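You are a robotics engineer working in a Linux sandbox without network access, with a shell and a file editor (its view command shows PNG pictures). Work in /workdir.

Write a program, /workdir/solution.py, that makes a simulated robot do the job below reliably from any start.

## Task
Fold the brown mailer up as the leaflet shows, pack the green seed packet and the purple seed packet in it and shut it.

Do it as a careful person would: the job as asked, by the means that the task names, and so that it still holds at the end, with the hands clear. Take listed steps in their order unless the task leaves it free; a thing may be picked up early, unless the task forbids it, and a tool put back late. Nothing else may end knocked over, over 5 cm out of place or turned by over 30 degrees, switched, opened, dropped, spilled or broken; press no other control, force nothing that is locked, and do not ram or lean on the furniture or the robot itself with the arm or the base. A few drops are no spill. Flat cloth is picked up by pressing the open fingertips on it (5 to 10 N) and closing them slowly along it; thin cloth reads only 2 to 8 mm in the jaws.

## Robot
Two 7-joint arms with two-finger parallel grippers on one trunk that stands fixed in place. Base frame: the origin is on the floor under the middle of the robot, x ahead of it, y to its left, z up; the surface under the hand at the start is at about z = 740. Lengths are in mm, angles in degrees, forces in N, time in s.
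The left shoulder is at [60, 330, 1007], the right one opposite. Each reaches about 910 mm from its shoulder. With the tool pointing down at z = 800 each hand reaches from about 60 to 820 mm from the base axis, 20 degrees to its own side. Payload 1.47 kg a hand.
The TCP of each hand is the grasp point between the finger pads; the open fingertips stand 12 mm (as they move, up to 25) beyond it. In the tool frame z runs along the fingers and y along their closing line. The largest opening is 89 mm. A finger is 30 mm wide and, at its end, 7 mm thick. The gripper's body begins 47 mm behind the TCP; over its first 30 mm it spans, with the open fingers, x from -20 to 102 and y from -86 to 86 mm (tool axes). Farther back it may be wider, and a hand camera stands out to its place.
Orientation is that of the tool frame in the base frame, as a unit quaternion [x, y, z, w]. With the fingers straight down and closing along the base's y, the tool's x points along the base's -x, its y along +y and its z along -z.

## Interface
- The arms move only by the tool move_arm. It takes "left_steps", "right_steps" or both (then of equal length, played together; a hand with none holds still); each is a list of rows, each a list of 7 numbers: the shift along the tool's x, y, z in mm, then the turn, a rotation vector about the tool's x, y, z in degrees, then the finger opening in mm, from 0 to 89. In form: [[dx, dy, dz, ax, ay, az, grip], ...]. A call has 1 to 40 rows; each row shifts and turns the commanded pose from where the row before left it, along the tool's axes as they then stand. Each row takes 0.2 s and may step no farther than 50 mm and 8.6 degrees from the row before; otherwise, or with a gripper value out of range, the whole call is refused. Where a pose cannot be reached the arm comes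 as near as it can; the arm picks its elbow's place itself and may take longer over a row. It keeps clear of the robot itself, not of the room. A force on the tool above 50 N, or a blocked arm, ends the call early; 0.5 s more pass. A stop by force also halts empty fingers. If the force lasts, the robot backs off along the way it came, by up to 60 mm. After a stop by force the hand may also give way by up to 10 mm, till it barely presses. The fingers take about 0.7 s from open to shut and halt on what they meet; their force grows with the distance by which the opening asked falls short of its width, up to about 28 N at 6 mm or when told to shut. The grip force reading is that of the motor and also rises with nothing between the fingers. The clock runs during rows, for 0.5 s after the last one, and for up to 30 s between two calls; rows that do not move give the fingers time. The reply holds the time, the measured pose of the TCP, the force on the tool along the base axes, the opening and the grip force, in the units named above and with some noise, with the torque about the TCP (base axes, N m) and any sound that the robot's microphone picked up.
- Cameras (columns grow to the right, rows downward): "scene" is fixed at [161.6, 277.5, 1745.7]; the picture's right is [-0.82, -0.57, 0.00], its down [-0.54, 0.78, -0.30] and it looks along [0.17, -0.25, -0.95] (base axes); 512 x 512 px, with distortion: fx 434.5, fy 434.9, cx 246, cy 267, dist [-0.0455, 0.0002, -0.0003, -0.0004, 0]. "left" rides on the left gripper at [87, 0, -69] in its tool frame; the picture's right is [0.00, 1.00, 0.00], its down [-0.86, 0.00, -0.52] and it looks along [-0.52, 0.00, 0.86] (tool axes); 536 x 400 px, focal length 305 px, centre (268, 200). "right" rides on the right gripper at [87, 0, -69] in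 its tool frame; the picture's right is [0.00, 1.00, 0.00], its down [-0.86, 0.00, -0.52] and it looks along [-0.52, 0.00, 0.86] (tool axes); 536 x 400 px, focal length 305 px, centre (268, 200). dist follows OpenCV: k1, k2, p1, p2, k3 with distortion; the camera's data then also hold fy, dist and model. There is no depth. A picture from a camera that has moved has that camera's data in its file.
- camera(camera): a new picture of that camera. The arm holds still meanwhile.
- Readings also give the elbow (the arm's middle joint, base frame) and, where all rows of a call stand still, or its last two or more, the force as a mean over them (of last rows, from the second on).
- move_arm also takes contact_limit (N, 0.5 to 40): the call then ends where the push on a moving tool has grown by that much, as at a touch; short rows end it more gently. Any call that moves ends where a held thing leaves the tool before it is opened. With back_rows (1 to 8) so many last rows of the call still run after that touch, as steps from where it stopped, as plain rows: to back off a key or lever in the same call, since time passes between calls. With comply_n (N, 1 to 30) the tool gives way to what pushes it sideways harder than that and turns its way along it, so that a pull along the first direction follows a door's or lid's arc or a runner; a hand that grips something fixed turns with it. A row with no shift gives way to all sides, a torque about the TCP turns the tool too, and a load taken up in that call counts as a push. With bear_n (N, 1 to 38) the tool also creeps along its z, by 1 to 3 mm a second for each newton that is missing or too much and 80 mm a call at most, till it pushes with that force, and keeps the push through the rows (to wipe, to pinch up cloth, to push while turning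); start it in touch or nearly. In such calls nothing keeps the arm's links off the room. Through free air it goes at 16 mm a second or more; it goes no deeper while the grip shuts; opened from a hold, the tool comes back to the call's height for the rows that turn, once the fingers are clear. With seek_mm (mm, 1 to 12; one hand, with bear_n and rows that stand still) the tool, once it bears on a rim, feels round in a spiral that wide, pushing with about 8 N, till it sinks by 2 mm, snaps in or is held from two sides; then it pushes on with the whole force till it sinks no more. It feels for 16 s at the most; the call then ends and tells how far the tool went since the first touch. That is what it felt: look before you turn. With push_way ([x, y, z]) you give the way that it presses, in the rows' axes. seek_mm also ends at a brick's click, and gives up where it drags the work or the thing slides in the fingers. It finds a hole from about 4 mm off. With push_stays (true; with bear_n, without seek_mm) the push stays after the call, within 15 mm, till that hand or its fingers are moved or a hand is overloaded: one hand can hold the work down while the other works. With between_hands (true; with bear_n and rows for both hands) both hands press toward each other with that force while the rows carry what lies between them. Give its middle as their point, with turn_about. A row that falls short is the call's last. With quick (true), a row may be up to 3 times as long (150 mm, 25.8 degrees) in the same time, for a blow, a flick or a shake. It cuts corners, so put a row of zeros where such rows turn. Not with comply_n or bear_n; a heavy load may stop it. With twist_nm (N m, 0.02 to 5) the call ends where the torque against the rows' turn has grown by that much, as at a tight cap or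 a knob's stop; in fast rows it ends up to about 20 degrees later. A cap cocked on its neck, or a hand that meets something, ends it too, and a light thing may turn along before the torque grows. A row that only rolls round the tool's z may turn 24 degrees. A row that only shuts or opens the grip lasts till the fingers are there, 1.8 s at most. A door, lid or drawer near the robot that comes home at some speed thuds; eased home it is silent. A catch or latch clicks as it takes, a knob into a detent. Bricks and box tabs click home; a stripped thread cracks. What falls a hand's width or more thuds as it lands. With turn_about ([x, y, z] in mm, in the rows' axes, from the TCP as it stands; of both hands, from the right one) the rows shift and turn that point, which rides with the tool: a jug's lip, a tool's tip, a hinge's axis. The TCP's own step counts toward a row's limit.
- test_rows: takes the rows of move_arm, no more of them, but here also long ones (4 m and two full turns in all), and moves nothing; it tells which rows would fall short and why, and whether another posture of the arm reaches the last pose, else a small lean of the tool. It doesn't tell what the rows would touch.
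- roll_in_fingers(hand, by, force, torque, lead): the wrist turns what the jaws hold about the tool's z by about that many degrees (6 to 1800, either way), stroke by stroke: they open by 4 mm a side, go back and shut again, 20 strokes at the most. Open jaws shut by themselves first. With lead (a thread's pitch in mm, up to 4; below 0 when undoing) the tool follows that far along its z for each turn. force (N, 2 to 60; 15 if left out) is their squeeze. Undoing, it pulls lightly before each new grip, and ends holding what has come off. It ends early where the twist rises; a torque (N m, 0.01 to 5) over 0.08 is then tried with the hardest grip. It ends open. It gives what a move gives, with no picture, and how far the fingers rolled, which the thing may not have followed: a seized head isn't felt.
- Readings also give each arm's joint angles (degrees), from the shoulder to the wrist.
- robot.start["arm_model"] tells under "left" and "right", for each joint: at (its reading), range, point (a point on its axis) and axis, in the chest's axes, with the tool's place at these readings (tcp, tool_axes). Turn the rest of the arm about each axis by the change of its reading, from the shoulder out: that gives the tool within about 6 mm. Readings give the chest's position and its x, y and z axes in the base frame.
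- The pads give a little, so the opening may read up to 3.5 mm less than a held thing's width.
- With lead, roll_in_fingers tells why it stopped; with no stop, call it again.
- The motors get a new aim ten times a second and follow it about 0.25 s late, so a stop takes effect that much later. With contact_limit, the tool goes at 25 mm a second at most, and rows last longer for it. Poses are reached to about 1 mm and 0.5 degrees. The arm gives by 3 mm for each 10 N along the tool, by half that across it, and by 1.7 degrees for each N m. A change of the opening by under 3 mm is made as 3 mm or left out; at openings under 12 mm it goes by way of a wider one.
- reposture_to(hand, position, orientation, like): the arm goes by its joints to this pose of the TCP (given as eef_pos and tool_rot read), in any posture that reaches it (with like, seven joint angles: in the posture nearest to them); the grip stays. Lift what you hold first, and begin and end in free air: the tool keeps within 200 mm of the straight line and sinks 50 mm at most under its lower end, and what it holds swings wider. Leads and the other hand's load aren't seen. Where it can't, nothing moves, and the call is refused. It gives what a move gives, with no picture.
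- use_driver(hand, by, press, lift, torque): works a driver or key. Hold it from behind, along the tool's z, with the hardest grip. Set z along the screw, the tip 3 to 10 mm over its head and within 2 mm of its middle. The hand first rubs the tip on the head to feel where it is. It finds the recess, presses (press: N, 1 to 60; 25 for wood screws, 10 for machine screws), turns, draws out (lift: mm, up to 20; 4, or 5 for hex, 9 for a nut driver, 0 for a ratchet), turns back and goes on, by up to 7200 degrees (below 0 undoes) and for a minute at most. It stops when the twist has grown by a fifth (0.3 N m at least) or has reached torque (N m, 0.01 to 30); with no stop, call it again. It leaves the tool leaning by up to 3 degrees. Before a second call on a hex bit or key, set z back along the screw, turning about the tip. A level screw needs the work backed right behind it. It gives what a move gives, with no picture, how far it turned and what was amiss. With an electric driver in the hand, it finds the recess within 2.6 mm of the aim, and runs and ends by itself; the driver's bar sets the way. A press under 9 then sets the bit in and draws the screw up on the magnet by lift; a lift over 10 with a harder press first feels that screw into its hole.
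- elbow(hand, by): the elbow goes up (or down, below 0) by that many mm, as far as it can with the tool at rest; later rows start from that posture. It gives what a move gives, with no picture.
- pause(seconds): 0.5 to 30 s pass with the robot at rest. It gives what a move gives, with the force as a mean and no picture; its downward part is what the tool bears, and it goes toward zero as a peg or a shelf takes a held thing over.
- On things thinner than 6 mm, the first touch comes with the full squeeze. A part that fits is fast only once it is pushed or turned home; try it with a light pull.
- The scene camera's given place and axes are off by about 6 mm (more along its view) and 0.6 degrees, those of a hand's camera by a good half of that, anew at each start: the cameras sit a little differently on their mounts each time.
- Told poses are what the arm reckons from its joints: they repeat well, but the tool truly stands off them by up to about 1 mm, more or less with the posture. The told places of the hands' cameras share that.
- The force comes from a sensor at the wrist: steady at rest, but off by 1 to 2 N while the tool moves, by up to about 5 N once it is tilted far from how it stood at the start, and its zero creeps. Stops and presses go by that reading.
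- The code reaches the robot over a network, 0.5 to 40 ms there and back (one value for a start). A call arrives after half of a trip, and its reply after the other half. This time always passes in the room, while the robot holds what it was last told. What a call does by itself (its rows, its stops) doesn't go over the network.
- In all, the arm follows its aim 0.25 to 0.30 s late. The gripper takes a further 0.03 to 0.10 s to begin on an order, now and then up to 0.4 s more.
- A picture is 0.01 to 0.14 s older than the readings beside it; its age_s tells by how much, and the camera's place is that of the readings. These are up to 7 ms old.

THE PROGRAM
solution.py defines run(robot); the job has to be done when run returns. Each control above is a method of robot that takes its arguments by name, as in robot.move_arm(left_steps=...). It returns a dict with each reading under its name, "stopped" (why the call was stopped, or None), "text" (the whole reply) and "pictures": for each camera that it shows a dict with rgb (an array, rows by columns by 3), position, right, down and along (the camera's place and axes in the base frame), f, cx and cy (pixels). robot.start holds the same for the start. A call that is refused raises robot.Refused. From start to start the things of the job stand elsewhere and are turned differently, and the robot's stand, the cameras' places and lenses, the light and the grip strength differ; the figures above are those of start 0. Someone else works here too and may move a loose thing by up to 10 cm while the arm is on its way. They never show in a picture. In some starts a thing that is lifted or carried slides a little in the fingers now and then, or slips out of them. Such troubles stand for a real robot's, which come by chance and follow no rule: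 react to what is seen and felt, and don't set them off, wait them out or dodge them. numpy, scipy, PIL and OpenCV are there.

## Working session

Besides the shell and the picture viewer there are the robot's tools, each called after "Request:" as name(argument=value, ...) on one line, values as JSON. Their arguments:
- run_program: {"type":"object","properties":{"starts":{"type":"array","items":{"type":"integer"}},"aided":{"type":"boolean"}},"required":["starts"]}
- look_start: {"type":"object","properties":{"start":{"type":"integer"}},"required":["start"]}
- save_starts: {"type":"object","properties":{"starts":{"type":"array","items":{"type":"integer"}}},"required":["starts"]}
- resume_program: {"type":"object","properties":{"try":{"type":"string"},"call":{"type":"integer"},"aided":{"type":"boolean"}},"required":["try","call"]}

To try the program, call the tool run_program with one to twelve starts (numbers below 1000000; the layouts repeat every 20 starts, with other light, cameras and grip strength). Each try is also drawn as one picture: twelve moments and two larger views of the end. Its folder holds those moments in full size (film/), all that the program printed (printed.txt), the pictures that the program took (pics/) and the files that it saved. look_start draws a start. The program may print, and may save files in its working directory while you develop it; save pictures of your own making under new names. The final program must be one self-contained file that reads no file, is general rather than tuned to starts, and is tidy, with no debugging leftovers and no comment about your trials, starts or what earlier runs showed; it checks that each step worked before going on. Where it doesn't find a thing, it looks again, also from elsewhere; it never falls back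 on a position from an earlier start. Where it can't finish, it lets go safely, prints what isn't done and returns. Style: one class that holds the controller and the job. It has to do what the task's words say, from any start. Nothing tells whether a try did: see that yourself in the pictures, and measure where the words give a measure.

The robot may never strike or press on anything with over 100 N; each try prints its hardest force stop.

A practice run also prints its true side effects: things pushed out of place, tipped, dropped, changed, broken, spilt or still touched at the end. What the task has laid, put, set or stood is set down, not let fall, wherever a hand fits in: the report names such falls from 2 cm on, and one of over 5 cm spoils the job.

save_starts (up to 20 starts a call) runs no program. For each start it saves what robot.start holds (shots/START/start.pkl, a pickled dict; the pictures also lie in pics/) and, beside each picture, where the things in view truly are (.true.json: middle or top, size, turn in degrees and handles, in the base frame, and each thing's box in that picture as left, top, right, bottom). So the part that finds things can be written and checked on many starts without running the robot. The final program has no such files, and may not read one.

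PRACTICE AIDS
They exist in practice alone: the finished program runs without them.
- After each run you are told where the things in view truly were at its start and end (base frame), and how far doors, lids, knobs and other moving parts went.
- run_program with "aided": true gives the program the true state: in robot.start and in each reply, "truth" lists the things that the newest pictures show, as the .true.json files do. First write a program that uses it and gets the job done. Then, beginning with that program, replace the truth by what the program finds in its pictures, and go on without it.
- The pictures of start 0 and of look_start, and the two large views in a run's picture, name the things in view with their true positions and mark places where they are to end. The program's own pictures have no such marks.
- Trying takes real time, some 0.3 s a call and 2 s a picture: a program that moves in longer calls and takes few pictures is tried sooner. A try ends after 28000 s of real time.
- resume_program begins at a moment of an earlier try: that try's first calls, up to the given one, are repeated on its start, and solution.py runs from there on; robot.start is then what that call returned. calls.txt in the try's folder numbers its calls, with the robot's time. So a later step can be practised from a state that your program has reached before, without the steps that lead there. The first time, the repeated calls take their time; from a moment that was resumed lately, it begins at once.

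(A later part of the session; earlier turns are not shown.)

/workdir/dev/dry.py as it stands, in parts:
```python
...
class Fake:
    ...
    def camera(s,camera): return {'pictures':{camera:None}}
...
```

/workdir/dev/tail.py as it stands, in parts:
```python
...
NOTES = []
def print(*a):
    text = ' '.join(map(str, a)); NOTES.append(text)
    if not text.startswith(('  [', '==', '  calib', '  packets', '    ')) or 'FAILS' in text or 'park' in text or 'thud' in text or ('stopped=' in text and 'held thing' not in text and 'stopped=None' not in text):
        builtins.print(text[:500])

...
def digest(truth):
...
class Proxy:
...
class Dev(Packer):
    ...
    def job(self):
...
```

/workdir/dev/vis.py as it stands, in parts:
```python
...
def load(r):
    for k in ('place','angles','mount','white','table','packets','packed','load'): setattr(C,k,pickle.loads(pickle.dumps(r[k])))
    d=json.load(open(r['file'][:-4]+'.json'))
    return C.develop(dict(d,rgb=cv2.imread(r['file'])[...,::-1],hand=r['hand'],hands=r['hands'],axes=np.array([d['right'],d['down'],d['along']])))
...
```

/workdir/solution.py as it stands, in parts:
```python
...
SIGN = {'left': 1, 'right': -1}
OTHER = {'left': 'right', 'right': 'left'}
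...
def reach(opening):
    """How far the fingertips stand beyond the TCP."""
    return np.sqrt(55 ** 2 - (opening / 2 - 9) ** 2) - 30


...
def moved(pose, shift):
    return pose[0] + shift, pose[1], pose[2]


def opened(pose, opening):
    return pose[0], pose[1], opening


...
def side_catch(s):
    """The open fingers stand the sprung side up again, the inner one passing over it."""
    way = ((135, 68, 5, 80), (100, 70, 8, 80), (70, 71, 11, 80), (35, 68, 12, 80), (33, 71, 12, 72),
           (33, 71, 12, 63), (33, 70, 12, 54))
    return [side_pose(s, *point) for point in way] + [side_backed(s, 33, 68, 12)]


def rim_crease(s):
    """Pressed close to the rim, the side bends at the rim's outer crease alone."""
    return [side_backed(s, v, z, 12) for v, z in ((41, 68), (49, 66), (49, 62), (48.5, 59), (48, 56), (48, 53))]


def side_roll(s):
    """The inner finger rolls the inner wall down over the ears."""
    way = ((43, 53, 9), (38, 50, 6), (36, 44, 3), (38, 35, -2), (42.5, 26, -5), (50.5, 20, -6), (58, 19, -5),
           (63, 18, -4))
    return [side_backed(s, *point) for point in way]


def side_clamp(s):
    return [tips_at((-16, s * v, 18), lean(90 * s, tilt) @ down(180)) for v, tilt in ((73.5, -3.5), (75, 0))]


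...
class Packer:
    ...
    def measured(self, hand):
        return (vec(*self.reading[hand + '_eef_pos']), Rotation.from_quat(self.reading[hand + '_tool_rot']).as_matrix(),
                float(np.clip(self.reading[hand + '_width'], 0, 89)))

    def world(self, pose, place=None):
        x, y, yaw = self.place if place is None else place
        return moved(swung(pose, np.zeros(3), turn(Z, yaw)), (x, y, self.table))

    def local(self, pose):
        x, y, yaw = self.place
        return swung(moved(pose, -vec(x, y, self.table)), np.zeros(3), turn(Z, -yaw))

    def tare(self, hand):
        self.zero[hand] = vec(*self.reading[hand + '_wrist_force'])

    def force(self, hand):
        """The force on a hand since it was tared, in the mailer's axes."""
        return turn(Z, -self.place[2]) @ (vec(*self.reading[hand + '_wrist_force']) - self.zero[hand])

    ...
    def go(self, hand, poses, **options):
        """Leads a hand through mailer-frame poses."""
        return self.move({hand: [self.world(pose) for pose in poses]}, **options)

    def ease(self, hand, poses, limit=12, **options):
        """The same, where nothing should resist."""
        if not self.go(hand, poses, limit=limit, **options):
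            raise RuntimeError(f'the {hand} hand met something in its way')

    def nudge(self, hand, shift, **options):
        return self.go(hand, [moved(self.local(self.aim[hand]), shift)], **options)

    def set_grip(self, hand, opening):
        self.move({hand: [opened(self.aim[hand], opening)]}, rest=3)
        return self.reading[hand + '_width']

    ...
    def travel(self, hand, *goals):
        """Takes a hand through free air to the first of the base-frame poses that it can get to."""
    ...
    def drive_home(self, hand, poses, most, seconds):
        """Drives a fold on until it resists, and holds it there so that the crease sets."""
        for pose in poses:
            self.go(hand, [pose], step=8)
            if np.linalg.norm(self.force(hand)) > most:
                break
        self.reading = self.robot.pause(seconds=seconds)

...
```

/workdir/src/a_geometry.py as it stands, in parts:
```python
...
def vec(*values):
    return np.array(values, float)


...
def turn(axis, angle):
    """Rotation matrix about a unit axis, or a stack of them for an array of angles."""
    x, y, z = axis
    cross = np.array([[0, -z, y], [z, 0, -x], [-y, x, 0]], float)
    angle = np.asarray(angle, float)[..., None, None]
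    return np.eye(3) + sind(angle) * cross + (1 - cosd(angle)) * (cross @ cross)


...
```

```bash
cd /workdir; for s in 112 115; do echo "--- $s"; sed -n '/== 5/,$p' runs/056_start$s/notes.txt | cut -c1-200 | head -60; done
```

```text
--- 112
== 5 fold the first side call 344 t=535 cpu=16
  [344] bring [431.2 203.   -0.1] -> [490. 250.  40.] by ['right']
  [357] l sees q=0.93 at [490.3 249.5  39.9] err [ 0.3 -0.5 -0.1] 
  [360] l sees q=0.95 at [490.5 249.2  39.8] err [ 0.5 -0.8 -0.2] 
  [363] l sees q=0.94 at [490.7 249.7  39.9] err [ 0.7 -0.3 -0.1] LFE=96/96 LBE=92/92
  [380] l sees q=0.84 at [491.6 249.1  39.9] err [ 0.6 -0.9 -0.1] 
  [411] l sees q=0.71 at [491.8 250.3  40.3] err [ 0.8 -0.7  0.3] LIW=90/62
fold the first side: the left side springs open again
     roll_side_in:1622 < fold_side:1574 [411]
  [418] l sees q=0.85 at [491.7 250.1  40.5] err [0.7 0.1 0.5] LIW=63/62 LW=53/52
  [421] r sees q=0.83 at [489.9 250.7  40.3] err [-1.1  0.7  0.3] 
  [431] l sees q=0.79 at [493.8 251.1  40.7] err [ 1.8 -0.9  0.7] 
  [463] l sees q=0.72 at [493.2 251.5  40.6] err [ 1.2 -0.5  0.6] LIW=90/63
fold the first side: the left side springs open again
     roll_side_in:1622 < fold_side:1574 [463]
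  [470] l sees q=0.86 at [492.6 251.2  40.5] err [ 0.6 -0.8  0.5] LIW=61/63 LW=53/52
  [473] r sees q=0.81 at [491.1 252.8  40.4] err [-0.9  0.8  0.4] 
  [483] l sees q=0.79 at [495.3 251.9  40.7] err [ 1.3 -1.1  0.7] 
  [515] l sees q=0.70 at [494.7 251.9  40.5] err [ 0.7 -0.1  0.5] LIW=90/63
fold the first side: the left side springs open again
     roll_side_in:1622 < fold_side:1574 [515]
  [522] l sees q=0.83 at [494.4 251.8  40.5] err [ 0.4 -0.2  0.5] LIW=66/63 LW=53/52
  [525] r sees q=0.86 at [493.1 252.9  40.1] err [-0.9  0.9  0.1] RFE=91/96
  [537] l sees q=0.81 at [496.  252.1  40.7] err [ 1.  -0.9  0.7] RFE=91/96
  [569] l sees q=0.72 at [495.4 253.   40.4] err [ 0.4 -1.   0.4] RFE=91/96 LIW=90/63
fold the first side: the left side springs open again
     roll_side_in:1622 < fold_side:1574 [569]
  [576] l sees q=0.85 at [495.7 253.4  40.6] err [ 0.7 -0.6  0.6] LIW=63/63 LW=53/52 RFE=91/96
  [579] r sees q=0.85 at [494.5 254.7  40.3] err [-0.5  0.7  0.3] RFE=90/96
  [590] l sees q=0.81 at [498.  254.8  41.2] err [ 1.  -0.2  0.2] RFE=90/96
  [622] l sees q=0.70 at [496.9 254.3  40.9] err [-0.1 -0.7 -0.1] RFE=90/96 LIW=90/64
fold the first side: the left side springs open again
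     roll_side_in:1622 < fold_side:1574 [622]
too many failures
--- 115
== 5 fold the first side call 393 t=594 cpu=18
  [406] r sees q=0.96 at [450.   54.3   0.6] err [ 2.   1.3 -0.4] 
  [409] r sees q=0.97 at [450.2  54.3   0.7] err [ 2.2  1.3 -0.3] RFE=96/95 RBE=92/92
  [426] r sees q=0.85 at [450.8  54.9   0.7] err [ 1.8  1.9 -0.3] 
  [432] drive_home<roll_side_in: stopped=stopped in row 1 (right hand): the held thing left the tool; the commanded pose is now the measured one  
  [457] r sees q=0.85 at [451.2  54.    0.3] err [1.2 1.  0.3] RIW=90/108 RR=90/70
  [471] r sees q=0.85 at [451.   54.    0.4] err [1.  1.  0.4] RIW=90/107 RR=90/70
== 6 fold the second side call 472 t=731 cpu=21
  [472] bring [451.   54.    0.4] -> [385.  55.  10.] by ['left']
  [484] r sees q=0.88 at [383.   54.7  10. ] err [1.  1.7 0. ] RIW=90/105 RR=90/70
  [498] l sees q=0.97 at [382.3  53.4  10.5] err [ 0.3 -0.6  0.5] RR=90/68
  [501] l sees q=0.98 at [382.6  53.2  10.5] err [ 0.6 -0.8  0.5] RR=90/68 LFE=96/96 LBE=91/94
  [513] l sees q=0.91 at [383.7  53.2  10.2] err [ 0.7 -1.8  0.2] RR=90/72
  [544] l sees q=0.81 at [384.9  52.5  10.6] err [ 0.9 -1.5  0.6] RR=90/74 LIW=90/108
  [557] l sees q=0.77 at [385.   52.4  10.7] err [ 1.  -1.6  0.7] RR=90/74 LIW=90/107
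== 7 pack the green packet call 558 t=872 cpu=24
  [558] bring [385.   52.4  10.7] -> [385.  70. -10.] by ['right']
  [569] l sees q=0.88 at [383.4  70.9 -10.4] err [ 0.4 -1.1 -0.4] RR=90/74 LIW=90/106
  [577] l sees q=0.94 at [386.6  56.8  -2.6] err [ 0.6 -1.2  0.4] LR=90/70 LIW=90/105 RIW=90/60
  [585] in hand [-1.7  3.1] [(635.0, -220.0, 749.0, 128.0, 0), (345.0, -165.0, 749.0, 210.0, 0)]
  [587] l sees q=0.93 at [386.6  56.7  -2.6] err [ 0.6 -1.3  0.4] LR=90/70 LIW=90/105
  [591] travel<pack: stopped=stopped in row 18 (right hand): the held thing left the tool; the commanded pose is now the measured one heard: thud 
pack the green packet: the packet slipped out of the fingers
     after_stop:740 < move:729 < move:2034 < travel:854 < pack:1760 [591]
  [599] l sees q=0.91 at [386.5  56.7  -2.6] err [ 0.5 -1.3  0.4] LR=90/70 LIW=90/105 RIW=90/60
  [599] bring [386.5  56.7  -2.6] -> [385.  70. -10.] by ['left']
  [602] l FAILS q=0.00 at [386.5  56.7  -2.6] err [ 0.5 -1.3  0.4] LR=90/70 LIW=90/105 RIW=90/60
  [605] l sees q=0.88 at [386.2  56.4  -2.5] err [ 0.2 -1.6  0.5] LR=90/70 LIW=90/105 RIW=90/60
  [608] l FAILS q=0.00 at [386.2  56.4  -2.5] err [ 0.2 -1.6  0.5] LR=90/70 LIW=90/105 RIW=90/60
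  [611] l sees q=0.88 at [386.5  56.4  -2.6] err [ 0.5 -1.6  0.4] LR=90/70 LIW=90/105 RIW=90/60
  [614] l FAILS q=0.00 at [386.5  56.4  -2.6] err [ 0.5 -1.6  0.4] LR=90/70 LIW=90/105 RIW=90/60
  [617] l sees q=0.86 at [386.7  56.2  -2.5] err [ 0.7 -1.8  0.5] LR=90/70 LIW=90/105 RIW=90/60
pack the green packet: the mailer does not keep its place
     hover:1361 < pinch:1380 < bring:1406 < bring:2058 < station:1341 < pack:1752 [617]
  [620] l sees q=0.87 at [386.3  56.5  -2.5] err [ 0.3 -1.5  0.5] LR=90/70 LIW=90/105 RIW=90/60
  [620] bring [386.3  56.5  -2.5] -> [385.  70. -10.] by ['left']
  [623] l FAILS q=0.00 at [386.3  56.5  -2.5] err [ 0.3 -1.5  0.5] LR=90/70 LIW=90/105 RIW=90/60
  [626] l sees q=0.90 at [386.3  56.6  -2.6] err [ 0.3 -1.4  0.4] LR=90/70 LIW=90/105 RIW=90/60
  [629] l FAILS q=0.00 at [386.3  56.6  -2.6] err [ 0.3 -1.4  0.4] LR=90/70 LIW=90/105 RIW=90/60
  [632] l sees q=0.87 at [386.4  56.4  -2.6] err [ 0.4 -1.6  0.4] LR=90/70 LIW=90/105 RIW=90/60
  [635] l FAILS q=0.00 at [386.4  56.4  -2.6] err [ 0.4 -1.6  0.4] LR=90/70 LIW=90/105 RIW=90/60
  [638] l sees q=0.84 at [386.4  56.6  -2.6] err [ 0.4 -1.4  0.4] LR=90/70 LIW=90/105 RIW=90/60
pack the green packet: the mailer does not keep its place
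     hover:1361 < pinch:1380 < bring:1406 < bring:2058 < station:1341 < pack:1752 [638]
  [641] l sees q=0.90 at [386.2  56.4  -2.5] err [ 0.2 -1.6  0.5] LR=90/70 LIW=90/105 RIW=90/60
  [641] bring [386.2  56.4  -2.5] -> [385.  70. -10.] by ['left']
  [644] l FAILS q=0.00 at [386.2  56.4  -2.5] err [ 0.2 -1.6  0.5] LR=90/70 LIW=90/105 RIW=90/60
  [647] l sees q=0.87 at [386.4  56.1  -2.6] err [ 0.4 -1.9  0.4] LR=90/70 LIW=90/105 RIW=90/60
  [650] l FAILS q=0.00 at [386.4  56.1  -2.6] err [ 0.4 -1.9  0.4] LR=90/70 LIW=90/105 RIW=90/60
  [653] l sees q=0.89 at [386.4  56.2  -2.5] err [ 0.4 -1.8  0.5] LR=90/70 LIW=90/105 RIW=90/60
  [656] l FAILS q=0.00 at [386.4  56.2  -2.5] err [ 0.4 -1.8  0.5] LR=90/70 LIW=90/105 RIW=90/60
  [659] l sees q=0.89 at [386.4  56.5  -2.6] err [ 0.4 -1.5  0.4] LR=90/70 LIW=90/105 RIW=90/60
pack the green packet: the mailer does not keep its place
     hover:1361 < pinch:1380 < bring:1406 < bring:2058 < station:1341 < pack:1752 [659]
too many failures
```

```bash
cd /workdir; cat dev/side2d.py | head -50; for s in 120 106; do echo "--- $s"; sed -n '/== 5/,/== 7/p' runs/056_start$s/notes.txt | cut -c1-200 | head -60; done
```

```text
import numpy as np, cv2
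exec(open('/workdir/dev/lib1.py').read())
D=lambda a: V(cosd(a),sind(a))
def chain(t,b):
    p=[V(78.5,1.5)]; 
    for L,a in ((61,t),(6.5,t+b/2),(58,t+b)): p.append(p[-1]+L*D(a))
    return p
FING=np.array([(0,0),(6,0),(12,8),(12,40),(35,60),(25,68),(0,40)],float)
def fingers(tip,l,W):
    y=D(-l); h=D(90-l)      # y outward, h toward the body ; tip = inner finger's tip centre
    inner=[tip+(3-a)*y+b*h for a,b in FING]; outer=[tip+(3+W+a)*y+b*h for a,b in FING]
    c=tip+(3+W/2)*y; t=tipz(W)+47
    body=[c+a*y+b*h for a,b in ((-50,t),(50,t),(50,t+70),(-50,t+70))]
    return [np.array(x) for x in (inner,outer,body)]
def key(t,b,r,l,W=None):
    p=chain(t,b); f=t+b; n=D(f-90)
    tip=p[2]+r*D(f); I=fingers(tip,l,0)[0][:4]
    al=(I-p[2])@D(f); tip=tip+n*(1.5-((I[:3]-p[2])@n).min())
    if W is None:
        for W in np.arange(89,8,-.5):
            O=fingers(tip,l,W)[1]; e=np.array([O[0]+(O[-1]-O[0])*k for k in np.linspace(0,1,41)])
            m=(e-p[0])@D(t)<63
            if m.any() and ((e[m]-p[0])@D(t-90)).min()<1.5: break
    return tip,l,W
K=[(12,38,40,45,14),(25,50,35,45,14),(40,65,32,45,14),(52,80,32,45,30),(62,92,32,40,56),(72,98,34,32),(84,103,36,24),(90,115,38,15),(90,130,40,8),(90,145,40,3),(90,160,40,0),(90,172,40,0),(90,180,40,0)]
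if __name__=='__main__':
    ims=[]
    for k in K:
        tip,l,W=key(*k); print(k,tip,l,W)
        im=np.full((260,300,3),255,np.uint8); P=lambda q:(np.array(q)*[1.1,-1.1]+[5,250]).astype(np.int32)
        cv2.line(im,(0,250),(300,250),(0,0,0),1); cv2.rectangle(im,tuple(P((73.5,3))),tuple(P((76.5,58))),(0,160,0),-1)
        cv2.polylines(im,[P([V(0,1.5)]+chain(*k[:2]))],False,(40,100,180),3)
        for f in fingers(tip,l,W): cv2.polylines(im,[P(f)],True,(200,0,0),1)
        ims.append(im)
    while len(ims)%5: ims.append(ims[0]*0)
    cv2.imwrite('/workdir/pics/a.png',np.vstack([np.hstack(ims[i:i+5]) for i in range(0,len(ims),5)]))
--- 120
== 5 fold the first side call 262 t=432 cpu=14
  [262] bring [388.7 173.7   0.5] -> [490. 250.  40.] by ['left']
  [271] r sees q=0.92 at [490.6 248.9  39.7] err [ 1.6 -0.1 -0.3] 
  [288] l sees q=0.97 at [490.6 252.   40.1] err [-0.4  1.   0.1] 
  [291] l sees q=0.97 at [490.1 252.1  40.1] err [-0.9  1.1  0.1] LFE=92/92 LBE=93/93
  [311] l sees q=0.84 at [491.2 252.   40.2] err [0.2 0.  0.2] 
  [337] travel<look<roll_side_in: stopped=None heard: click 
  [340] l sees q=0.93 at [491.1 252.7  40.5] err [-0.9 -0.3  0.5] LIW=90/99 LR=90/80
  [352] l sees q=0.87 at [491.2 252.8  40.4] err [-0.8  0.8  0.4] 
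== 6 fold the second side call 353 t=587 cpu=22
  [353] bring [491.2 252.8  40.4] -> [430. 220. -10.] by ['right']
  [361] l sees q=0.89 at [430.7 220.4  -9.6] err [1.7 0.4 0.4] 
  [375] r sees q=0.94 at [432.2 218.4  -9.4] err [ 0.2 -1.6 -0.4] 
  [378] r sees q=0.95 at [432.5 219.4  -9.3] err [ 0.5 -0.6 -0.3] RFE=98/96 RBE=92/90
  [391] r sees q=0.84 at [434.1 219.6  -8.9] err [ 1.1 -1.4  0.1] 
  [418] r sees q=0.94 at [433.6 219.   -9. ] err [ 0.6 -2.  -0. ] RIW=90/99 RR=90/80
  [422] bear: stopped=None heard: click 
  [430] r sees q=0.94 at [433.9 218.7  -9. ] err [ 0.9 -2.3  0. ] 
== 7 pack the green packet call 431 t=726 cpu=29
--- 106
== 5 fold the first side call 243 t=411 cpu=19
  [246] r sees q=0.96 at [406.  115.7   0.3] err [ 1.  -0.3  0.3] 
  [249] r sees q=0.95 at [405.9 115.7   0.3] err [ 0.9 -1.3  0.3] RFE=96/95 RBE=93/92
  [265] r sees q=0.85 at [405.1 116.2   0.3] err [ 1.1 -0.8  0.3] 
  [293] r sees q=0.88 at [405.5 115.1   0.2] err [ 0.5 -0.9  0.2] RIW=90/100 RR=90/80
  [297] bear: stopped=None heard: click 
  [305] r sees q=0.88 at [405.5 115.3   0.1] err [ 0.5 -0.7  0.1] 
== 6 fold the second side call 306 t=527 cpu=23
  [306] bring [405.5 115.3   0.1] -> [400.  -5.  10.] by ['left']
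  [315] r sees q=0.88 at [398.8  -5.3  10.2] err [ 0.8 -0.3  0.2] 
  [328] l sees q=0.97 at [399.5  -4.2  10.5] err [ 0.5 -0.2  0.5] 
  [331] l sees q=0.97 at [399.7  -3.7  10.4] err [0.7 0.3 0.4] LFE=95/94 LBE=92/92
  [344] l sees q=0.85 at [400.7  -4.2  10.2] err [ 0.7 -0.2  0.2] 
  [372] travel<look<roll_side_in: stopped=None heard: click 
  [373] l sees q=0.89 at [400.2  -3.5  10.4] err [ 0.2 -0.5  0.4] LIW=90/99
  [385] l sees q=0.92 at [400.7  -3.8  10.4] err [ 0.7 -0.8  0.4] 
== 7 pack the green packet call 386 t=662 cpu=27
```

```bash
cd /workdir; cat > dev/sidelog.py <<'E'
"""sidelog.py RUN first last: the log in the mailer frame (true place)"""
exec(open('/workdir/dev/dry2.py').read())
d=glob.glob(f'/workdir/runs/{sys.argv[1]}*')[0]; R=pickle.load(open(d+'/seen.pkl','rb')); a,b=map(int,sys.argv[2:4]); h=sys.argv[4]
r=[r for r in R if r['n']<=a and r['truth']['place'] is not None][-1]; x,y,yaw=r['truth']['place']; T=turn(Z,-yaw)
for l in open(d+'/log.txt'):
    n=int(l.split()[0])
    if a<=n<=b:
        out=[]
        for m in re.finditer(r'([lr]) \[([^\]]*)\] w([-\d.]+) F\[([^\]]*)\]',l):
            p=T@(vec(*map(float,m.group(2).split()))-(x,y,740)); F=T@vec(*map(float,m.group(4).split()))
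            out.append(f'{p} w{m.group(3)} F{F}' if m.group(1)==h else f'(F{F})')
        print(n,l.split()[1],l.split()[2][:18],*sorted(out,reverse=True),'STOP'*('stopped' in l),'CLICK'*('CLICK' in l))
E
python dev/sidelog.py 056_start112 384 409 l; python dev/sidelog.py 056_start120 315 337 l;  python dev/sidelog.py 056_start115 430 468 r
```

```text
384 612s roll_side_in<fold_ [-16.1 177.5  80.1] w79.6 F[ 0.1 -0.3  0.6] (F[0.2 0.1 9.7])  
385 617s ease<roll_side_in [-16.5  62.   86. ] w45.6 F[0.2 0.7 1.6] (F[-0.6 -2.8 11.3])  
386 618s drive_home<roll_si [-16.8  65.8  87.7] w37.6 F[-1.  -0.4  2. ] (F[ 0.3 -0.8  8.9])  
387 619s drive_home<roll_si [-16.4  69.5  87.4] w28.4 F[-0.2 -0.4  1.6] (F[ 0.  -1.2  9.3])  
388 620s drive_home<roll_si [-16.5  70.   83.3] w28.0 F[-0.1  0.3  3.2] (F[ 0.2 -1.1  9.5])  
389 621s drive_home<roll_si [-16.3  70.1  80.4] w28.0 F[-0.3  0.5  2.7] (F[-0.2 -0.7  9.3])  
390 622s drive_home<roll_si [-16.4  70.2  76.9] w30.8 F[0.3 0.3 2.1] (F[-0.1 -1.2  9.4])  
391 623s drive_home<roll_si [-15.9  69.2  74.3] w31.2 F[-0.4  0.2  3.4] (F[ 0.1 -0.6  9.1])  
392 633s drive_home<roll_si [-16.   69.3  74. ] w31.2 F[-0.1  0.3  3.3] (F[ 0.3 -0.9  9.1])  
393 634s ease<roll_side_in [-16.6  65.1  74.5] w35.2 F[ 0.1 -0.3  2. ] (F[ 0.1 -1.1  9.1])  
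394 635s ease<roll_side_in [-16.   61.8  72.3] w39.2 F[0.1 0.  2.1] (F[-0.1 -1.   9.3])  
395 636s ease<roll_side_in [-16.8  59.5  67. ] w42.4 F[-0.1 -0.1  2.5] (F[ 0.2 -1.3  9.4])  
396 637s ease<roll_side_in [-16.6  58.7  60.1] w39.6 F[0.  0.  2.9] (F[ 0.1 -1.   9.4])  
397 639s ease<roll_side_in [-16.4  60.6  52.7] w38.4 F[-0.6 -1.5  1.4] (F[ 0.1 -1.1  9.3])  
398 640s ease<roll_side_in [-16.3  64.2  47.4] w31.6 F[ 0.1 -1.4  1.6] (F[-0.5 -1.2  9.8])  
399 641s ease<roll_side_in [-16.4  67.6  46.3] w26.4 F[-0.9 -3.   2.3] (F[ 0.2 -1.   8.9])  
400 643s ease<roll_side_in [-16.5  71.4  43.9] w17.2 F[-0.1  0.1 -0.1] (F[-0.4 -0.3  1.5]) STOP 
401 643s after_stop [-16.6  71.5  44. ] w17.2 F[-0.3 -0.   0.1] (F[-1.6 -2.5  9.9])  
402 644s l [-15.7  72.   44. ] w17.2 F[-0.  -0.4  0.4] (F[-0.2 -1.7  9.1])  
403 646s set_grip<roll_side [-16.   73.7  44.3] w10.8 F[-0.8  3.7  2. ] (F[-0.1 -1.9  9.2])  
404 647s roll_side_in<fold_ [-16.   74.1  44.5] w9.2 F[-0.5  1.4  4.8] (F[-0.  -1.9  9. ])  
405 649s set_grip<roll_side [-16.3  74.1  44.6] w25.2 F[-0.5 -0.9  0. ] (F[ 0.1 -1.8  9.1])  
406 650s roll_side_in [-15.5  73.9 108.8] w25.2 F[ 0.2 -0.3  0.3] (F[ 0.2 -1.1  8.8])  
408 659s travel<look<roll_s [-10.4  47.9 235.5] w0.0 F[-0.1 -0.3  0.1] (F[ 0.6 -1.   8.5])  
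409 660s travel<look<roll_s [-11.1  47.1 238.7] w0.0 F[-0.  -0.6  0.1] (F[ 0.3 -1.3  8.9])  
315 527s roll_side_in<fold_ [-16.7 179.3  79.9] w79.5 F[-0.9  0.6  0. ] (F[-1.8 -0.2 10.2])  
316 533s ease<roll_side_in [-16.1  63.4  86.1] w46.8 F[-0.5  1.2  1.3] (F[-1.6 -0.4  9.9])  
317 534s drive_home<roll_si [-16.3  67.2  87.5] w37.2 F[-0.6  1.7  1.2] (F[-1.3 -0.8  9.7])  
318 535s drive_home<roll_si [-15.7  70.7  87.5] w29.5 F[-1.5 -0.3  2.3] (F[-1.1 -1.   9.7])  
319 536s drive_home<roll_si [-15.9  70.9  83. ] w29.2 F[-0.4  0.   1.7] (F[-1.3 -0.8  9.8])  
320 537s drive_home<roll_si [-15.8  70.8  80.6] w29.2 F[-0.4  0.1  1.8] (F[-1.2 -1.1  9.3])  
321 537s drive_home<roll_si [-15.7  70.9  77.6] w29.2 F[ 0.1 -0.1  2.3] (F[-1.2 -0.5  9.5])  
322 538s drive_home<roll_si [-15.8  71.2  75. ] w29.2 F[-0.7  0.6  3.9] (F[-1.3 -1.   9.8])  
323 549s drive_home<roll_si [-15.8  70.8  74.6] w29.5 F[-0.3 -0.5  3.3] (F[-0.9 -0.7  9.3])  
324 550s ease<roll_side_in [-16.3  66.8  74.2] w34.5 F[-1.   0.2  2.2] (F[-0.9 -0.8  9.3])  
325 551s ease<roll_side_in [-16.3  63.4  71.8] w39.5 F[-0.6  0.4  2. ] (F[-0.8 -1.   8.9])  
326 551s ease<roll_side_in [-16.4  60.5  67.7] w39.5 F[0.2 0.1 2.6] (F[-0.6 -0.8  9.1])  
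327 552s ease<roll_side_in [-16.7  60.   60.6] w40.0 F[ 0.1 -0.8  1.5] (F[-1.  -0.4  9.6])  
328 554s ease<roll_side_in [-16.4  62.   52.7] w37.2 F[-1.  -1.6  0.7] (F[-0.7 -0.5  9.1])  
329 554s ease<roll_side_in [-16.3  65.8  47.1] w31.5 F[-1.2 -1.5  1.1] (F[-0.8 -0.4  9.3])  
330 556s ease<roll_side_in [-16.   68.9  46.3] w26.5 F[-1.9 -3.5  0.9] (F[-0.3  0.7  8.9])  
331 557s ease<roll_side_in [-15.7  70.1  46.6] w20.8 F[-2.2 -3.6  5.1] (F[-1.1  1.   9.6])  
332 558s set_grip<roll_side [-15.4  74.8  46.5] w10.8 F[-2.4  4.2  7.7] (F[-0.9  0.2  9.5])  
333 560s roll_side_in<fold_ [-15.3  75.1  46.3] w9.2 F[-1.3  2.4  9.6] (F[-0.4  0.2  9.3])  
334 562s set_grip<roll_side [-15.4  75.3  46.4] w25.5 F[-0.5  0.  -0.1] (F[-0.9  0.3  9.5])  
335 563s roll_side_in [-16.2  74.5 108.5] w25.5 F[-0.7  0.4  0. ] (F[-0.4  0.1  9.2])  
337 572s travel<look<roll_s [-10.1  48.4 236.2] w0.0 F[-0.3 -0.   0.4] (F[-0.5  0.3  9.5])  CLICK
430 671s ease<roll_side_in [-14.6 -61.   86. ] w45.9 F[-0.3 -1.6  0.7] (F[ 1.   0.5 10.8])  
431 672s drive_home<roll_si [-14.7 -64.4  88.1] w37.5 F[-0.3 -0.9  1.3] (F[ 0.8  1.  10.7])  
432 673s drive_home<roll_si [-14.5 -68.4  89.1] w29.1 F[-0.  -0.1  1.4] (F[0.4 1.1 2.4]) STOP 
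433 674s after_stop [-14.3 -68.6  89.3] w29.1 F[-0.6 -0.1  1.8] (F[0.  2.7 9.5])  
434 675s l [-14.2 -69.4  86.8] w29.1 F[-0.9  0.9  2.4] (F[0.3 3.1 9.5])  
435 676s drive_home<roll_si [-14.2 -69.4  82.9] w29.1 F[-0.2  0.4  2.4] (F[0.5 2.7 9.1])  
436 676s drive_home<roll_si [-14.2 -69.3  79.6] w29.1 F[-0.3  0.2  2.3] (F[0.7 2.6 9.2])  
437 677s drive_home<roll_si [-14.2 -69.6  76.9] w29.1 F[-0.3 -0.1  3.3] (F[0.9 2.8 8.6])  
438 678s drive_home<roll_si [-14.1 -69.6  74.7] w29.1 F[-1.  -0.7  4.9] (F[1.  2.6 9. ])  
439 688s drive_home<roll_si [-13.9 -69.7  73.9] w29.1 F[-0.4 -0.4  4.1] (F[1.  2.3 8.5])  
440 690s ease<roll_side_in [-14.5 -64.7  73.7] w35.3 F[-1.4  0.2  1.9] (F[1.1 2.7 7.9])  
441 690s ease<roll_side_in [-13.9 -61.4  71.4] w39.5 F[-0.3  0.2  1.7] (F[1.1 1.8 8.6])  
442 692s ease<roll_side_in [-14.1 -59.5  67.2] w41.2 F[0.5 0.1 2.2] (F[1.1 1.2 8. ])  
443 693s ease<roll_side_in [-14.3 -58.3  60.3] w41.2 F[-1.   1.1  1.7] (F[1.6 0.9 7.8])  
444 694s ease<roll_side_in [-14.3 -60.5  52.2] w38.4 F[0.7 1.3 1.4] (F[0.3 0.8 9.2])  
445 695s ease<roll_side_in [-14.3 -64.8  46.7] w30.8 F[ 0.   1.1 -0.3] (F[1.2 0.1 0.6]) STOP 
446 696s after_stop [-14.1 -64.8  46.8] w30.8 F[ 0.1  0.8 -0.3] (F[ 0.9 -1.   7.8])  
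447 697s l [-14.  -64.7  46.9] w30.8 F[-0.1  0.7 -0.5] (F[ 1.2 -0.9  7.9])  
448 698s ease<roll_side_in [-13.7 -67.5  47. ] w24.4 F[-0.4  0.9  3.3] (F[ 1.2 -1.   7.4])  
449 699s ease<roll_side_in [-13.8 -69.9  47.3] w19.3 F[-1.6  1.2  5.3] (F[ 1.8 -1.3  6.7])  
450 701s set_grip<roll_side [-12.9 -72.6  47.4] w10.9 F[-0.1 -4.3  5.9] (F[1.5 1.2 7.9])  
451 702s roll_side_in<fold_ [-12.7 -73.1  47.3] w9.2 F[-1.1 -1.4  9.3] (F[1.7 1.4 7.9])  
452 704s set_grip<roll_side [-12.9 -73.2  47.4] w25.2 F[-0.3  0.5  0.1] (F[1.5 0.9 7.2])  
453 706s roll_side_in [-14.8 -73.7 108.4] w25.2 F[-0.1  0.2  0. ] (F[1.  1.4 7.9])  
455 715s travel<look<roll_s [ -8.9 -47.2 236.4] w0.0 F[ 0.4  0.4 -0.1] (F[ 2.6 -0.9  6.1])  
456 716s travel<look<roll_s [ -9.  -45.8 238.4] w0.0 F[ 0.2 -0.3 -0.3] (F[ 2.3 -0.3  6.7])  
459 718s travel<seat_tab<fo [-16.8 -72.9 118.5] w0.0 F[0.1 0.4 0.1] (F[ 1.9 -0.7  7.1])  
460 720s seat_tab [-17.4 -72.2  91.6] w0.0 F[-0.2  0.4  0. ] (F[ 1.7 -0.8  6.7])  
461 721s bear [-17.2 -72.2  91. ] w0.0 F[-2.6  0.2  5.8] (F[ 1.9 -0.6  6.9])  
462 721s bear [-17.  -71.7  90.7] w0.0 F[-5.3 -1.9 12.5] (F[ 2.2 -0.9  6.7])  
463 722s bear [-16.6 -71.2  90.6] w0.0 F[-7.5 -3.7 17.4] (F[ 2.8 -0.4  5.7])  
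464 723s bear [-16.5 -71.2  90.5] w0.0 F[-7.3 -4.1 20.4] (F[ 2.7 -0.6  6.4])  
465 724s bear [-16.4 -71.1  90.4] w0.0 F[-9.8 -6.1 26.3] (F[ 3.  -0.1  6. ])  
466 724s bear [-16.3 -71.   90.4] w0.0 F[-11.3  -7.4  30.5] (F[ 3.3 -0.6  5.9])  
467 725s bear [-16.2 -70.9  90.3] w0.0 F[-12.1  -8.2  32.1] (F[ 3.2 -0.2  5.3])  
468 726s seat_tab [-17.3 -72.9 112.9] w0.0 F[-0.3  0.2  0. ] (F[ 3.3 -0.7  6. ])  
```

```bash
cd /workdir; cat > dev/mk3.py <<'E'
"""mk3.py RUN CALL EXP [k=v ...]: the harness, its state as at CALL of RUN, running exp(c, **opts) of dev/EXP.py"""
import sys, glob, zlib, base64, pickle
run, call, exp = sys.argv[1], int(sys.argv[2]), sys.argv[3]
o = {k: eval(v) for k, v in (a.split('=', 1) for a in sys.argv[4:])}
src = ''.join(open(f'/workdir/src/{n}.py').read() for n in ('a_geometry', 'b_poses', 'c_motion', 'd_vision', 'd2_finding', 'e_job'))
d = glob.glob(f'/workdir/runs/{run}*')[0]
states = [pickle.load(open(f, 'rb')) for f in glob.glob(d + '/state*.pkl')]
state = max((s for s in states if s['n'] <= call), key=lambda s: s['n'])
R = pickle.load(open(d + '/seen.pkl', 'rb')); before = [r for r in R if r['n'] <= call][-1]; after = [r for r in R if r['n'] > call]
state.update({k: before[k] for k in ('angles', 'packets', 'packed', 'load')}, place=(after[0] if after else before)['place'], n=call)
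if before['truth']['angles']: state['angles'] = {**state['angles'], **before['truth']['angles']}
src += f"\nLAST = 99\nMAX_FAILS = 0\nPEEK = {o.pop('peek', None)!r}\nTESTROWS = 0\nSTATE = {base64.b64encode(zlib.compress(pickle.dumps(state))).decode()!r}\n" + open('/workdir/dev/tail.py').read()
src += open(f'/workdir/dev/{exp}.py').read() + f'''

def run(robot):
    global print
    c = Dev(Proxy(robot, 0))
    def step(attempt):
        c.aim = {{h: c.measured(h) for h in SIGN}}
        exp(c, **{o!r})
    c.steps = lambda: [('exp', step)] * 20
    c.perform = lambda title, step: step(0)
    print = lambda *a: (NOTES.append(' '.join(map(str, a))), builtins.print(*a))
    c.job()
'''
open('/workdir/solution.py', 'w').write(src); compile(src, 's', 'exec')
E
cat > dev/x2.py <<'E'
def show(c, hand, tag):
    c.robot.camera(camera=hand); a = digest(c.robot.truth)['angles']; p = c.local(c.measured(hand))
    print(tag, p[0] + p[1][:, 2] * reach(p[2]), f'w{p[2]:.1f}', c.force(hand), *(f"{a.get(hand + ' ' + n, np.nan):.1f}" for n in ('wall', 'rim', 'inner wall')), 'clicks', c.clicks)


def exp(c, hand='left', push=(15, 25, 32, 38)):
    s, holder = SIGN[hand], OTHER[hand]
    c.duty = {hand: None, holder: 'pinch'}; c.aim[holder] = opened(moved(c.aim[holder], -2.5 * Z), 0)
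    catch = side_catch(s)
    c.travel(hand, c.world(moved(catch[0], (0, 10 * s, 55))))
    c.go(hand, catch[:1], step=15)
    c.tare(hand)
    c.ease(hand, catch[1:], limit=15)
    c.drive_home(hand, rim_crease(s), 10, 10)
    show(c, hand, 'crease')
    for k, pose in enumerate(side_roll(s)):
        c.ease(hand, [pose], limit=20, sweep=4)
        if k > 3: show(c, hand, 'roll')
    c.set_grip(hand, 0)
    show(c, hand, 'shut')
    c.go(hand, side_clamp(s), sweep=2, rest=1)
    show(c, hand, 'clamp')
    for k in range(5):
        c.nudge(hand, -2.5 * Z)
        show(c, hand, 'push')
        if c.force(hand)[2] > 36: break
    c.nudge(hand, (c.measured(hand)[0][2] - c.aim[hand][0][2] - 1.5) * Z)
    show(c, hand, 'relax')
    c.set_grip(hand, 25)
    c.nudge(hand, 66 * Z, step=20)
    show(c, hand, 'out')
E
python dev/mk3.py 056_start112 380 x2
```

```text
(no output)
```

Request:
resume_program(try="056_start112", call=380, aided=true)

```text
start 112: the program ran to its end; ended at 650 s after 44 calls; force stops 0; side effects: seed box front is still touched; picture: runs/057_start112/film.png
truly, at the start (base frame, mm): brown mailer middle [486.0, 199.0, 741.0], turned -120.0 degrees; seed packet middle [462.0, -54.0, 749.0], turned 60.0 degrees; brown mailer inside top [489.0, 197.0, 743.0], turned -120.0 degrees; seed packet middle [583.0, -117.0, 749.0], turned 165.0 degrees; divider middle [495.0, 461.0, 789.0], turned 0.0 degrees; brown mailer left front ear middle [467.0, 322.0, 741.0], turned to -0.0 degrees (shut 90.0, open 0.0); short slat middle [495.0, 495.0, 770.0], turned 0.0 degrees; brown mailer left outer wall middle [541.0, 293.0, 741.0], turned to -0.0 degrees (shut 90.0, open 0.0); brown mailer left wall top middle [558.0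, 322.0, 741.0], turned to -0.0 degrees (shut 90.0, open 0.0); brown mailer left inner wall middle [574.0, 351.0, 741.0], turned to -0.0 degrees (shut 90.0, open 0.0); brown mailer front wall middle [417.0, 239.0, 741.0], turned to 0.0 degrees (shut 90.0, open 0.0); short slat middle [495.0, 529.0, 770.0], turned 0.0 degrees; drive brush middle [536.0, -223.0, 769.0], turned -90.0 degrees; short slat holder middle [495.0, 529.0, 750.0], turned -90.0 degrees; short slat middle [495.0, 563.0, 770.0], turned 0.0 degrees; brown mailer left back ear middle [602.0, 243.0, 741.0], turned to 0.0 degrees (shut 90.0, open 0.0)
truly, at the end (base frame, mm): brown mailer middle [492.0, 250.0, 742.0], turned -50.0 degrees; seed packet middle [462.0, -54.0, 749.0], turned 60.0 degrees; brown mailer inside top [495.0, 253.0, 743.0], turned -50.0 degrees; seed packet middle [583.0, -117.0, 749.0], turned 165.0 degrees; brown mailer right front ear middle [517.0, 176.0, 771.0], turned to 95.8 degrees (shut 90.0, open 0.0); brown mailer front wall middle [454.0, 218.0, 772.0], turned to 89.4 degrees (shut 90.0, open 0.0); brown mailer left wall top middle [443.0, 308.0, 803.0], turned to 86.4 degrees (shut 90.0, open 0.0); brown mailer left lid wing middle [473.0, 351.0, 850.0], turned to 1.3 degrees (shut 90.0, open 0.0); brown mailer left inner wall middle [446.0, 305.0, 773.0], turned to 92.9 degrees (shut 90.0, open 0.0); brown mailer left outer wall middle [441.0, 310.0, 772.0], turned to 89.5 degrees (shut 90.0, open 0.0); brown mailer left front ear middle [422.0, 290.0, 771.0], turned to 89.4 degrees (shut 90.0, open 0.0); brown mailer right back ear middle [561.0, 212.0, 771.0], turned to 92.8 degrees (shut 90.0, open 0.0); brown mailer left back ear middle [465.0, 326.0, 771.0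], turned to 89.4 degrees (shut 90.0, open 0.0); brown mailer right outer wall middle [562.0, 167.0, 742.0], turned to 0.8 degrees (shut 90.0, open 0.0); brown mailer lid middle [531.0, 283.0, 850.0], turned to 1.2 degrees (shut 90.0, open 0.0); brown mailer back wall middle [530.0, 282.0, 772.0], turned to 88.4 degrees (shut 90.0, open 0.0)
truly, parts that move: brown mailer left front ear turns from 90 (shut) to 0 (open) degrees: -0 at the start, -35.1 to 163.9 on the way, 89.4 at the end; brown mailer left outer wall turns from 90 (shut) to 0 (open) degrees: -0 at the start, -0 to 90.6 on the way, 89.5 at the end; brown mailer left wall top turns from 90 (shut) to 0 (open) degrees: -0 at the start, -0 to 99.2 on the way, 86.4 at the end; brown mailer left inner wall turns from 90 (shut) to 0 (open) degrees: -0 at the start, -0 to 110 on the way, 92.9 at the end; brown mailer front wall turns from 90 (shut) to 0 (open) degrees: 0 at the start, 0 to 148.6 on the way, 89.4 at the end; brown mailer left back ear turns from 90 (shut) to 0 (open) degrees: 0 at the start, -25 to 158.1 on the way, 89.4 at the end; brown mailer right inner wall turns from 90 (shut) to 0 (open) degrees: -0 at the start, -0 to 0.8 on the way, 0.4 at the end; brown mailer right wall top turns from 90 (shut) to 0 (open) degrees: -0 at the start, -0.7 to 0.5 on the way, -0.4 at the end
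== 5 exp call 380 t=0 cpu=1
crease [-15.4  65.6  50.6] w30.8 [0.  0.6 3.3] 90.5 99.1 11.9 clicks 0
roll [-16.   63.7  28.4] w37.2 [-0.6 -1.   1.9] 90.4 99.2 44.0 clicks 0
roll [-15.5  68.9  22.5] w31.6 [-0.3 -1.4  1.3] 90.4 99.1 57.5 clicks 0
roll [-15.7  70.6  22.1] w26.0 [-1.4 -1.7  5.2] 89.1 95.9 65.8 clicks 0
roll [-15.2  71.9  22.5] w19.2 [-1.4 -2.5  6.4] 90.5 76.7 91.7 clicks 0
shut [-15.1  75.9  22.8] w10.4 [-2.5  6.1 11.2] 90.4 70.3 109.7 clicks 0
clamp [-15.1  75.6  22.6] w9.2 [-3.2  3.1 12.8] 90.0 70.1 110.0 clicks 0
push [-15.1  75.5  22.5] w9.2 [-2.6  4.7 17. ] 90.1 70.1 110.0 clicks 0
push [-15.1  75.3  22.5] w9.2 [-4.7  6.8 24.1] 90.3 70.3 109.8 clicks 0
push [-15.   75.3  22.3] w9.2 [-6.2  8.6 28.6] 90.3 71.6 108.5 clicks 0
  [416] exp: stopped=None heard: click 
push [-14.8  74.8  21.3] w9.6 [-7.4 10.1 33.5] 90.3 81.6 98.8 clicks 1
push [-14.5  74.8  20.1] w9.6 [-8.6 10.9 36.8] 90.3 85.9 94.6 clicks 1
relax [-14.6  75.   20.1] w9.6 [1.2 0.4 4.8] 89.8 86.6 93.9 clicks 1
out [-15.6  74.6  85. ] w25.2 [0.1 0.  0.2] 89.5 86.4 92.9 clicks 1
GAVE UP
```

```bash
cd /workdir; sed -n '/== 1/,/== 2/p' runs/056_start115/notes.txt | cut -c1-220; sed -n '/== 8/,$p' runs/056_start120/notes.txt | cut -c1-220;  grep -h "test_rows" runs/056*/notes.txt | cut -c1-170 | head -20; sed -n '/== 9/,$p' runs/056_start106/notes.txt | cut -c1-220
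```

```text
== 1 fold the front wall up call 31 t=47 cpu=3
  [31] bring [470.5  44.5  60.9] -> [430.  25.  10.] by ['left', 'right']
  [34] l sees q=0.79 at [470.2  44.1  61.3] err [0.2 0.1 0.3] 
  [66] l sees q=0.97 at [455.2  28.4  30. ] err [-0.8 -0.6  0. ] 
  [66] bring [455.2  28.4  30. ] -> [430.  25.  10.] by ['left', 'right']
  [69] l sees q=0.83 at [456.2  29.4  30.5] err [0.2 0.4 0.5] 
  [98] l sees q=0.97 at [445.9  26.8  20.1] err [-0.1 -1.2  0.1] 
  [98] bring [445.9  26.8  20.1] -> [430.  25.  10.] by ['left', 'right']
  [101] l sees q=0.80 at [447.2  27.3  20.7] err [ 1.2 -0.7  0.7] 
  [123] l sees q=0.98 at [439.3  26.6  15.7] err [-0.7 -0.4 -0.3] 
  [123] bring [439.3  26.6  15.7] -> [430.  25.  10.] by ['left', 'right']
  [126] l sees q=0.76 at [440.8  26.8  16.2] err [ 0.8 -0.2  0.2] 
  [151] l sees q=0.98 at [435.6  24.8  13.3] err [-0.4 -0.2  0.3] 
fold the front wall up: the right hand finds no free way
     travel:861 < hover:1353 < hold:1365 < fold_front:1445 [153]
  [156] r sees q=0.98 at [437.7  26.6  13.3] err [1.7 1.6 0.3] FW=0/0
  [156] bring [437.7  26.6  13.3] -> [445.  55.   0.] by ['left', 'right']
  [159] l sees q=0.78 at [437.7  24.8  13.9] err [ 1.7 -0.2  0.9] 
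  [191] l sees q=0.97 at [443.5  47.9   2.8] err [ 0.5 -0.1 -0.2] 
  [194] l sees q=0.86 at [443.4  48.5   3. ] err [ 0.4  0.5 -0. ] 
  [205] r sees q=0.90 at [444.7  50.1   2.5] err [-0.3  3.1 -0.5] 
  [232] r sees q=0.96 at [450.   49.2   3. ] err [1.  1.2 0. ] FW=89/89 LFE=-14/-19
== 2 fold the back wall up call 238 t=318 cpu=10
== 8 pack the purple packet call 469 t=780 cpu=31
  [474] l sees q=0.93 at [433.  221.5  -8.4] err [ 0.  -0.5  0.6] 
pack the purple packet: the fingers missed the purple packet
     pick:1693 < pack:1756 [481]
  [489] l sees q=0.91 at [433.  221.9  -8.3] err [ 0.  -0.1  0.7] 
  [492] l sees q=0.88 at [432.8 221.7  -8.3] err [-0.2 -0.3  0.7] 
  [502] in hand [-6.3  6.8] [(432.0, 226.0, 752.0, -10.0, 0), (537.0, -86.0, 749.0, -74.0, 0)]
  [504] l sees q=0.89 at [432.6 221.8  -8.3] err [-0.4 -0.2  0.7] 
  [509] in hand [-1.5  4.1] [(432.0, 226.0, 752.0, -10.0, 0), (405.0, 59.0, 777.0, -8.0, 0)]
  [512] r sees q=0.84 at [434.5 224.6  -9.4] err [ 1.5  2.6 -0.4] 
  [513] in hand [-1.9  4.2] [(432.0, 226.0, 752.0, -10.0, 0), (422.0, 224.0, 831.0, -8.0, 0)]
  [521] r sees q=0.74 at [433.  219.5  -8.9] err [-0.  -2.5  0.1] RW=85/90
== 9 fold the first wing call 524 t=858 cpu=33
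  [524] bring [433.  219.5  -8.9] -> [430. 100.  10.] by ['left']
  [529] l sees q=0.82 at [431.8 221.6  -9.2] err [-1.2 -0.4 -0.2] 
  [543] r sees q=0.88 at [432.6  99.9  10. ] err [ 1.6 -1.1 -0. ] 
  [558] l sees q=0.93 at [433.4 102.   10.1] err [ 0.4 -0.   0.1] 
  [566] l sees q=0.88 at [435.7 100.4  10.6] err [ 1.7 -1.6  0.6] L=0/-1
== 10 shut the lid call 567 t=934 cpu=41
  [582] r sees q=0.86 at [436.1  99.2   9.2] err [ 2.1 -1.8 -0.8] 
  [590] r sees q=0.89 at [435.6 100.3   9.9] err [-0.4 -0.7 -0.1] L=0/-1 RWi=97/95
  [601] r sees q=0.89 at [436.6 100.    9.4] err [ 0.6 -1.  -0.6] L=-41/-41 F=66/66
  [609] r sees q=0.88 at [436.4 100.3   9.7] err [ 0.4 -0.7  0.7] L=26/26 F=65/66
  [623] let_go: stopped=stopped in row 3 (left hand): the held thing left the tool; the commanded pose is now the measured one  
  [629] r sees q=0.75 at [436.3  99.3   9.3] err [ 0.3 -1.7  0.3] L=87/91
ALL DONE t=1052 cpu=44
  [70] test_rows right hand would fall short: row 1, 2, 3, 4, 5, 6, 7, 8, 9, 10 (row 1: the arm would meet the other arm; short by 11.0 mm and 10.0
  [71] test_rows right hand would fall short: row 1, 2, 3, 4, 5, 6, 7, 8, 9, 10 (row 1: the arm would meet the other arm; short by 11.0 mm and 10.0
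  [72] test_rows right hand would fall short: row 1, 2, 3, 4, 5, 6, 7, 8, 9, 10 (row 1: the arm would meet the other arm; short by 12.0 mm and 7.0 
  [73] test_rows right hand would fall short: row 1, 2, 3, 4, 5, 6, 7, 8, 9, 10 (row 1: the arm would meet the other arm; short by 12.0 mm and 7.0 
== 9 fold the first wing call 480 t=795 cpu=31
  [480] bring [401.5  -5.1 -20. ] -> [445. -35. -10.] by ['right']
  [483] r sees q=0.93 at [400.5  -4.5 -20.1] err [-0.5 -0.5 -0.1] 
  [497] l sees q=0.91 at [446.3 -33.7 -10. ] err [0.3 0.3 0. ] 
  [511] r sees q=0.86 at [448.4 -35.1  -9.9] err [ 0.4 -1.1  0.1] 
  [519] r sees q=0.87 at [448.9 -35.1  -9.6] err [ 0.9 -1.1  0.4] L=0/-1
== 10 shut the lid call 520 t=861 cpu=35
  [536] l sees q=0.91 at [448.3 -34.5  -9.3] err [ 0.3 -0.5  0.7] 
  [544] l sees q=0.91 at [449.5 -34.5  -9.6] err [-0.5 -0.5  0.4] L=0/-1 LWi=94/95
  [555] l sees q=0.88 at [451.1 -33.9  -9.1] err [ 1.1 -0.9  0.9] L=-40/-41 F=64/67
  [563] l sees q=0.91 at [451.2 -33.7  -9.3] err [ 0.2 -0.7 -0.3] L=27/27 F=65/66
  [579] let_go: stopped=stopped in row 3 (right hand): the held thing left the tool; the commanded pose is now the measured one  
  [585] l sees q=0.82 at [449.9 -33.1  -8.9] err [-0.1 -0.1  0.1] L=85/92
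ALL DONE t=983 cpu=38
```

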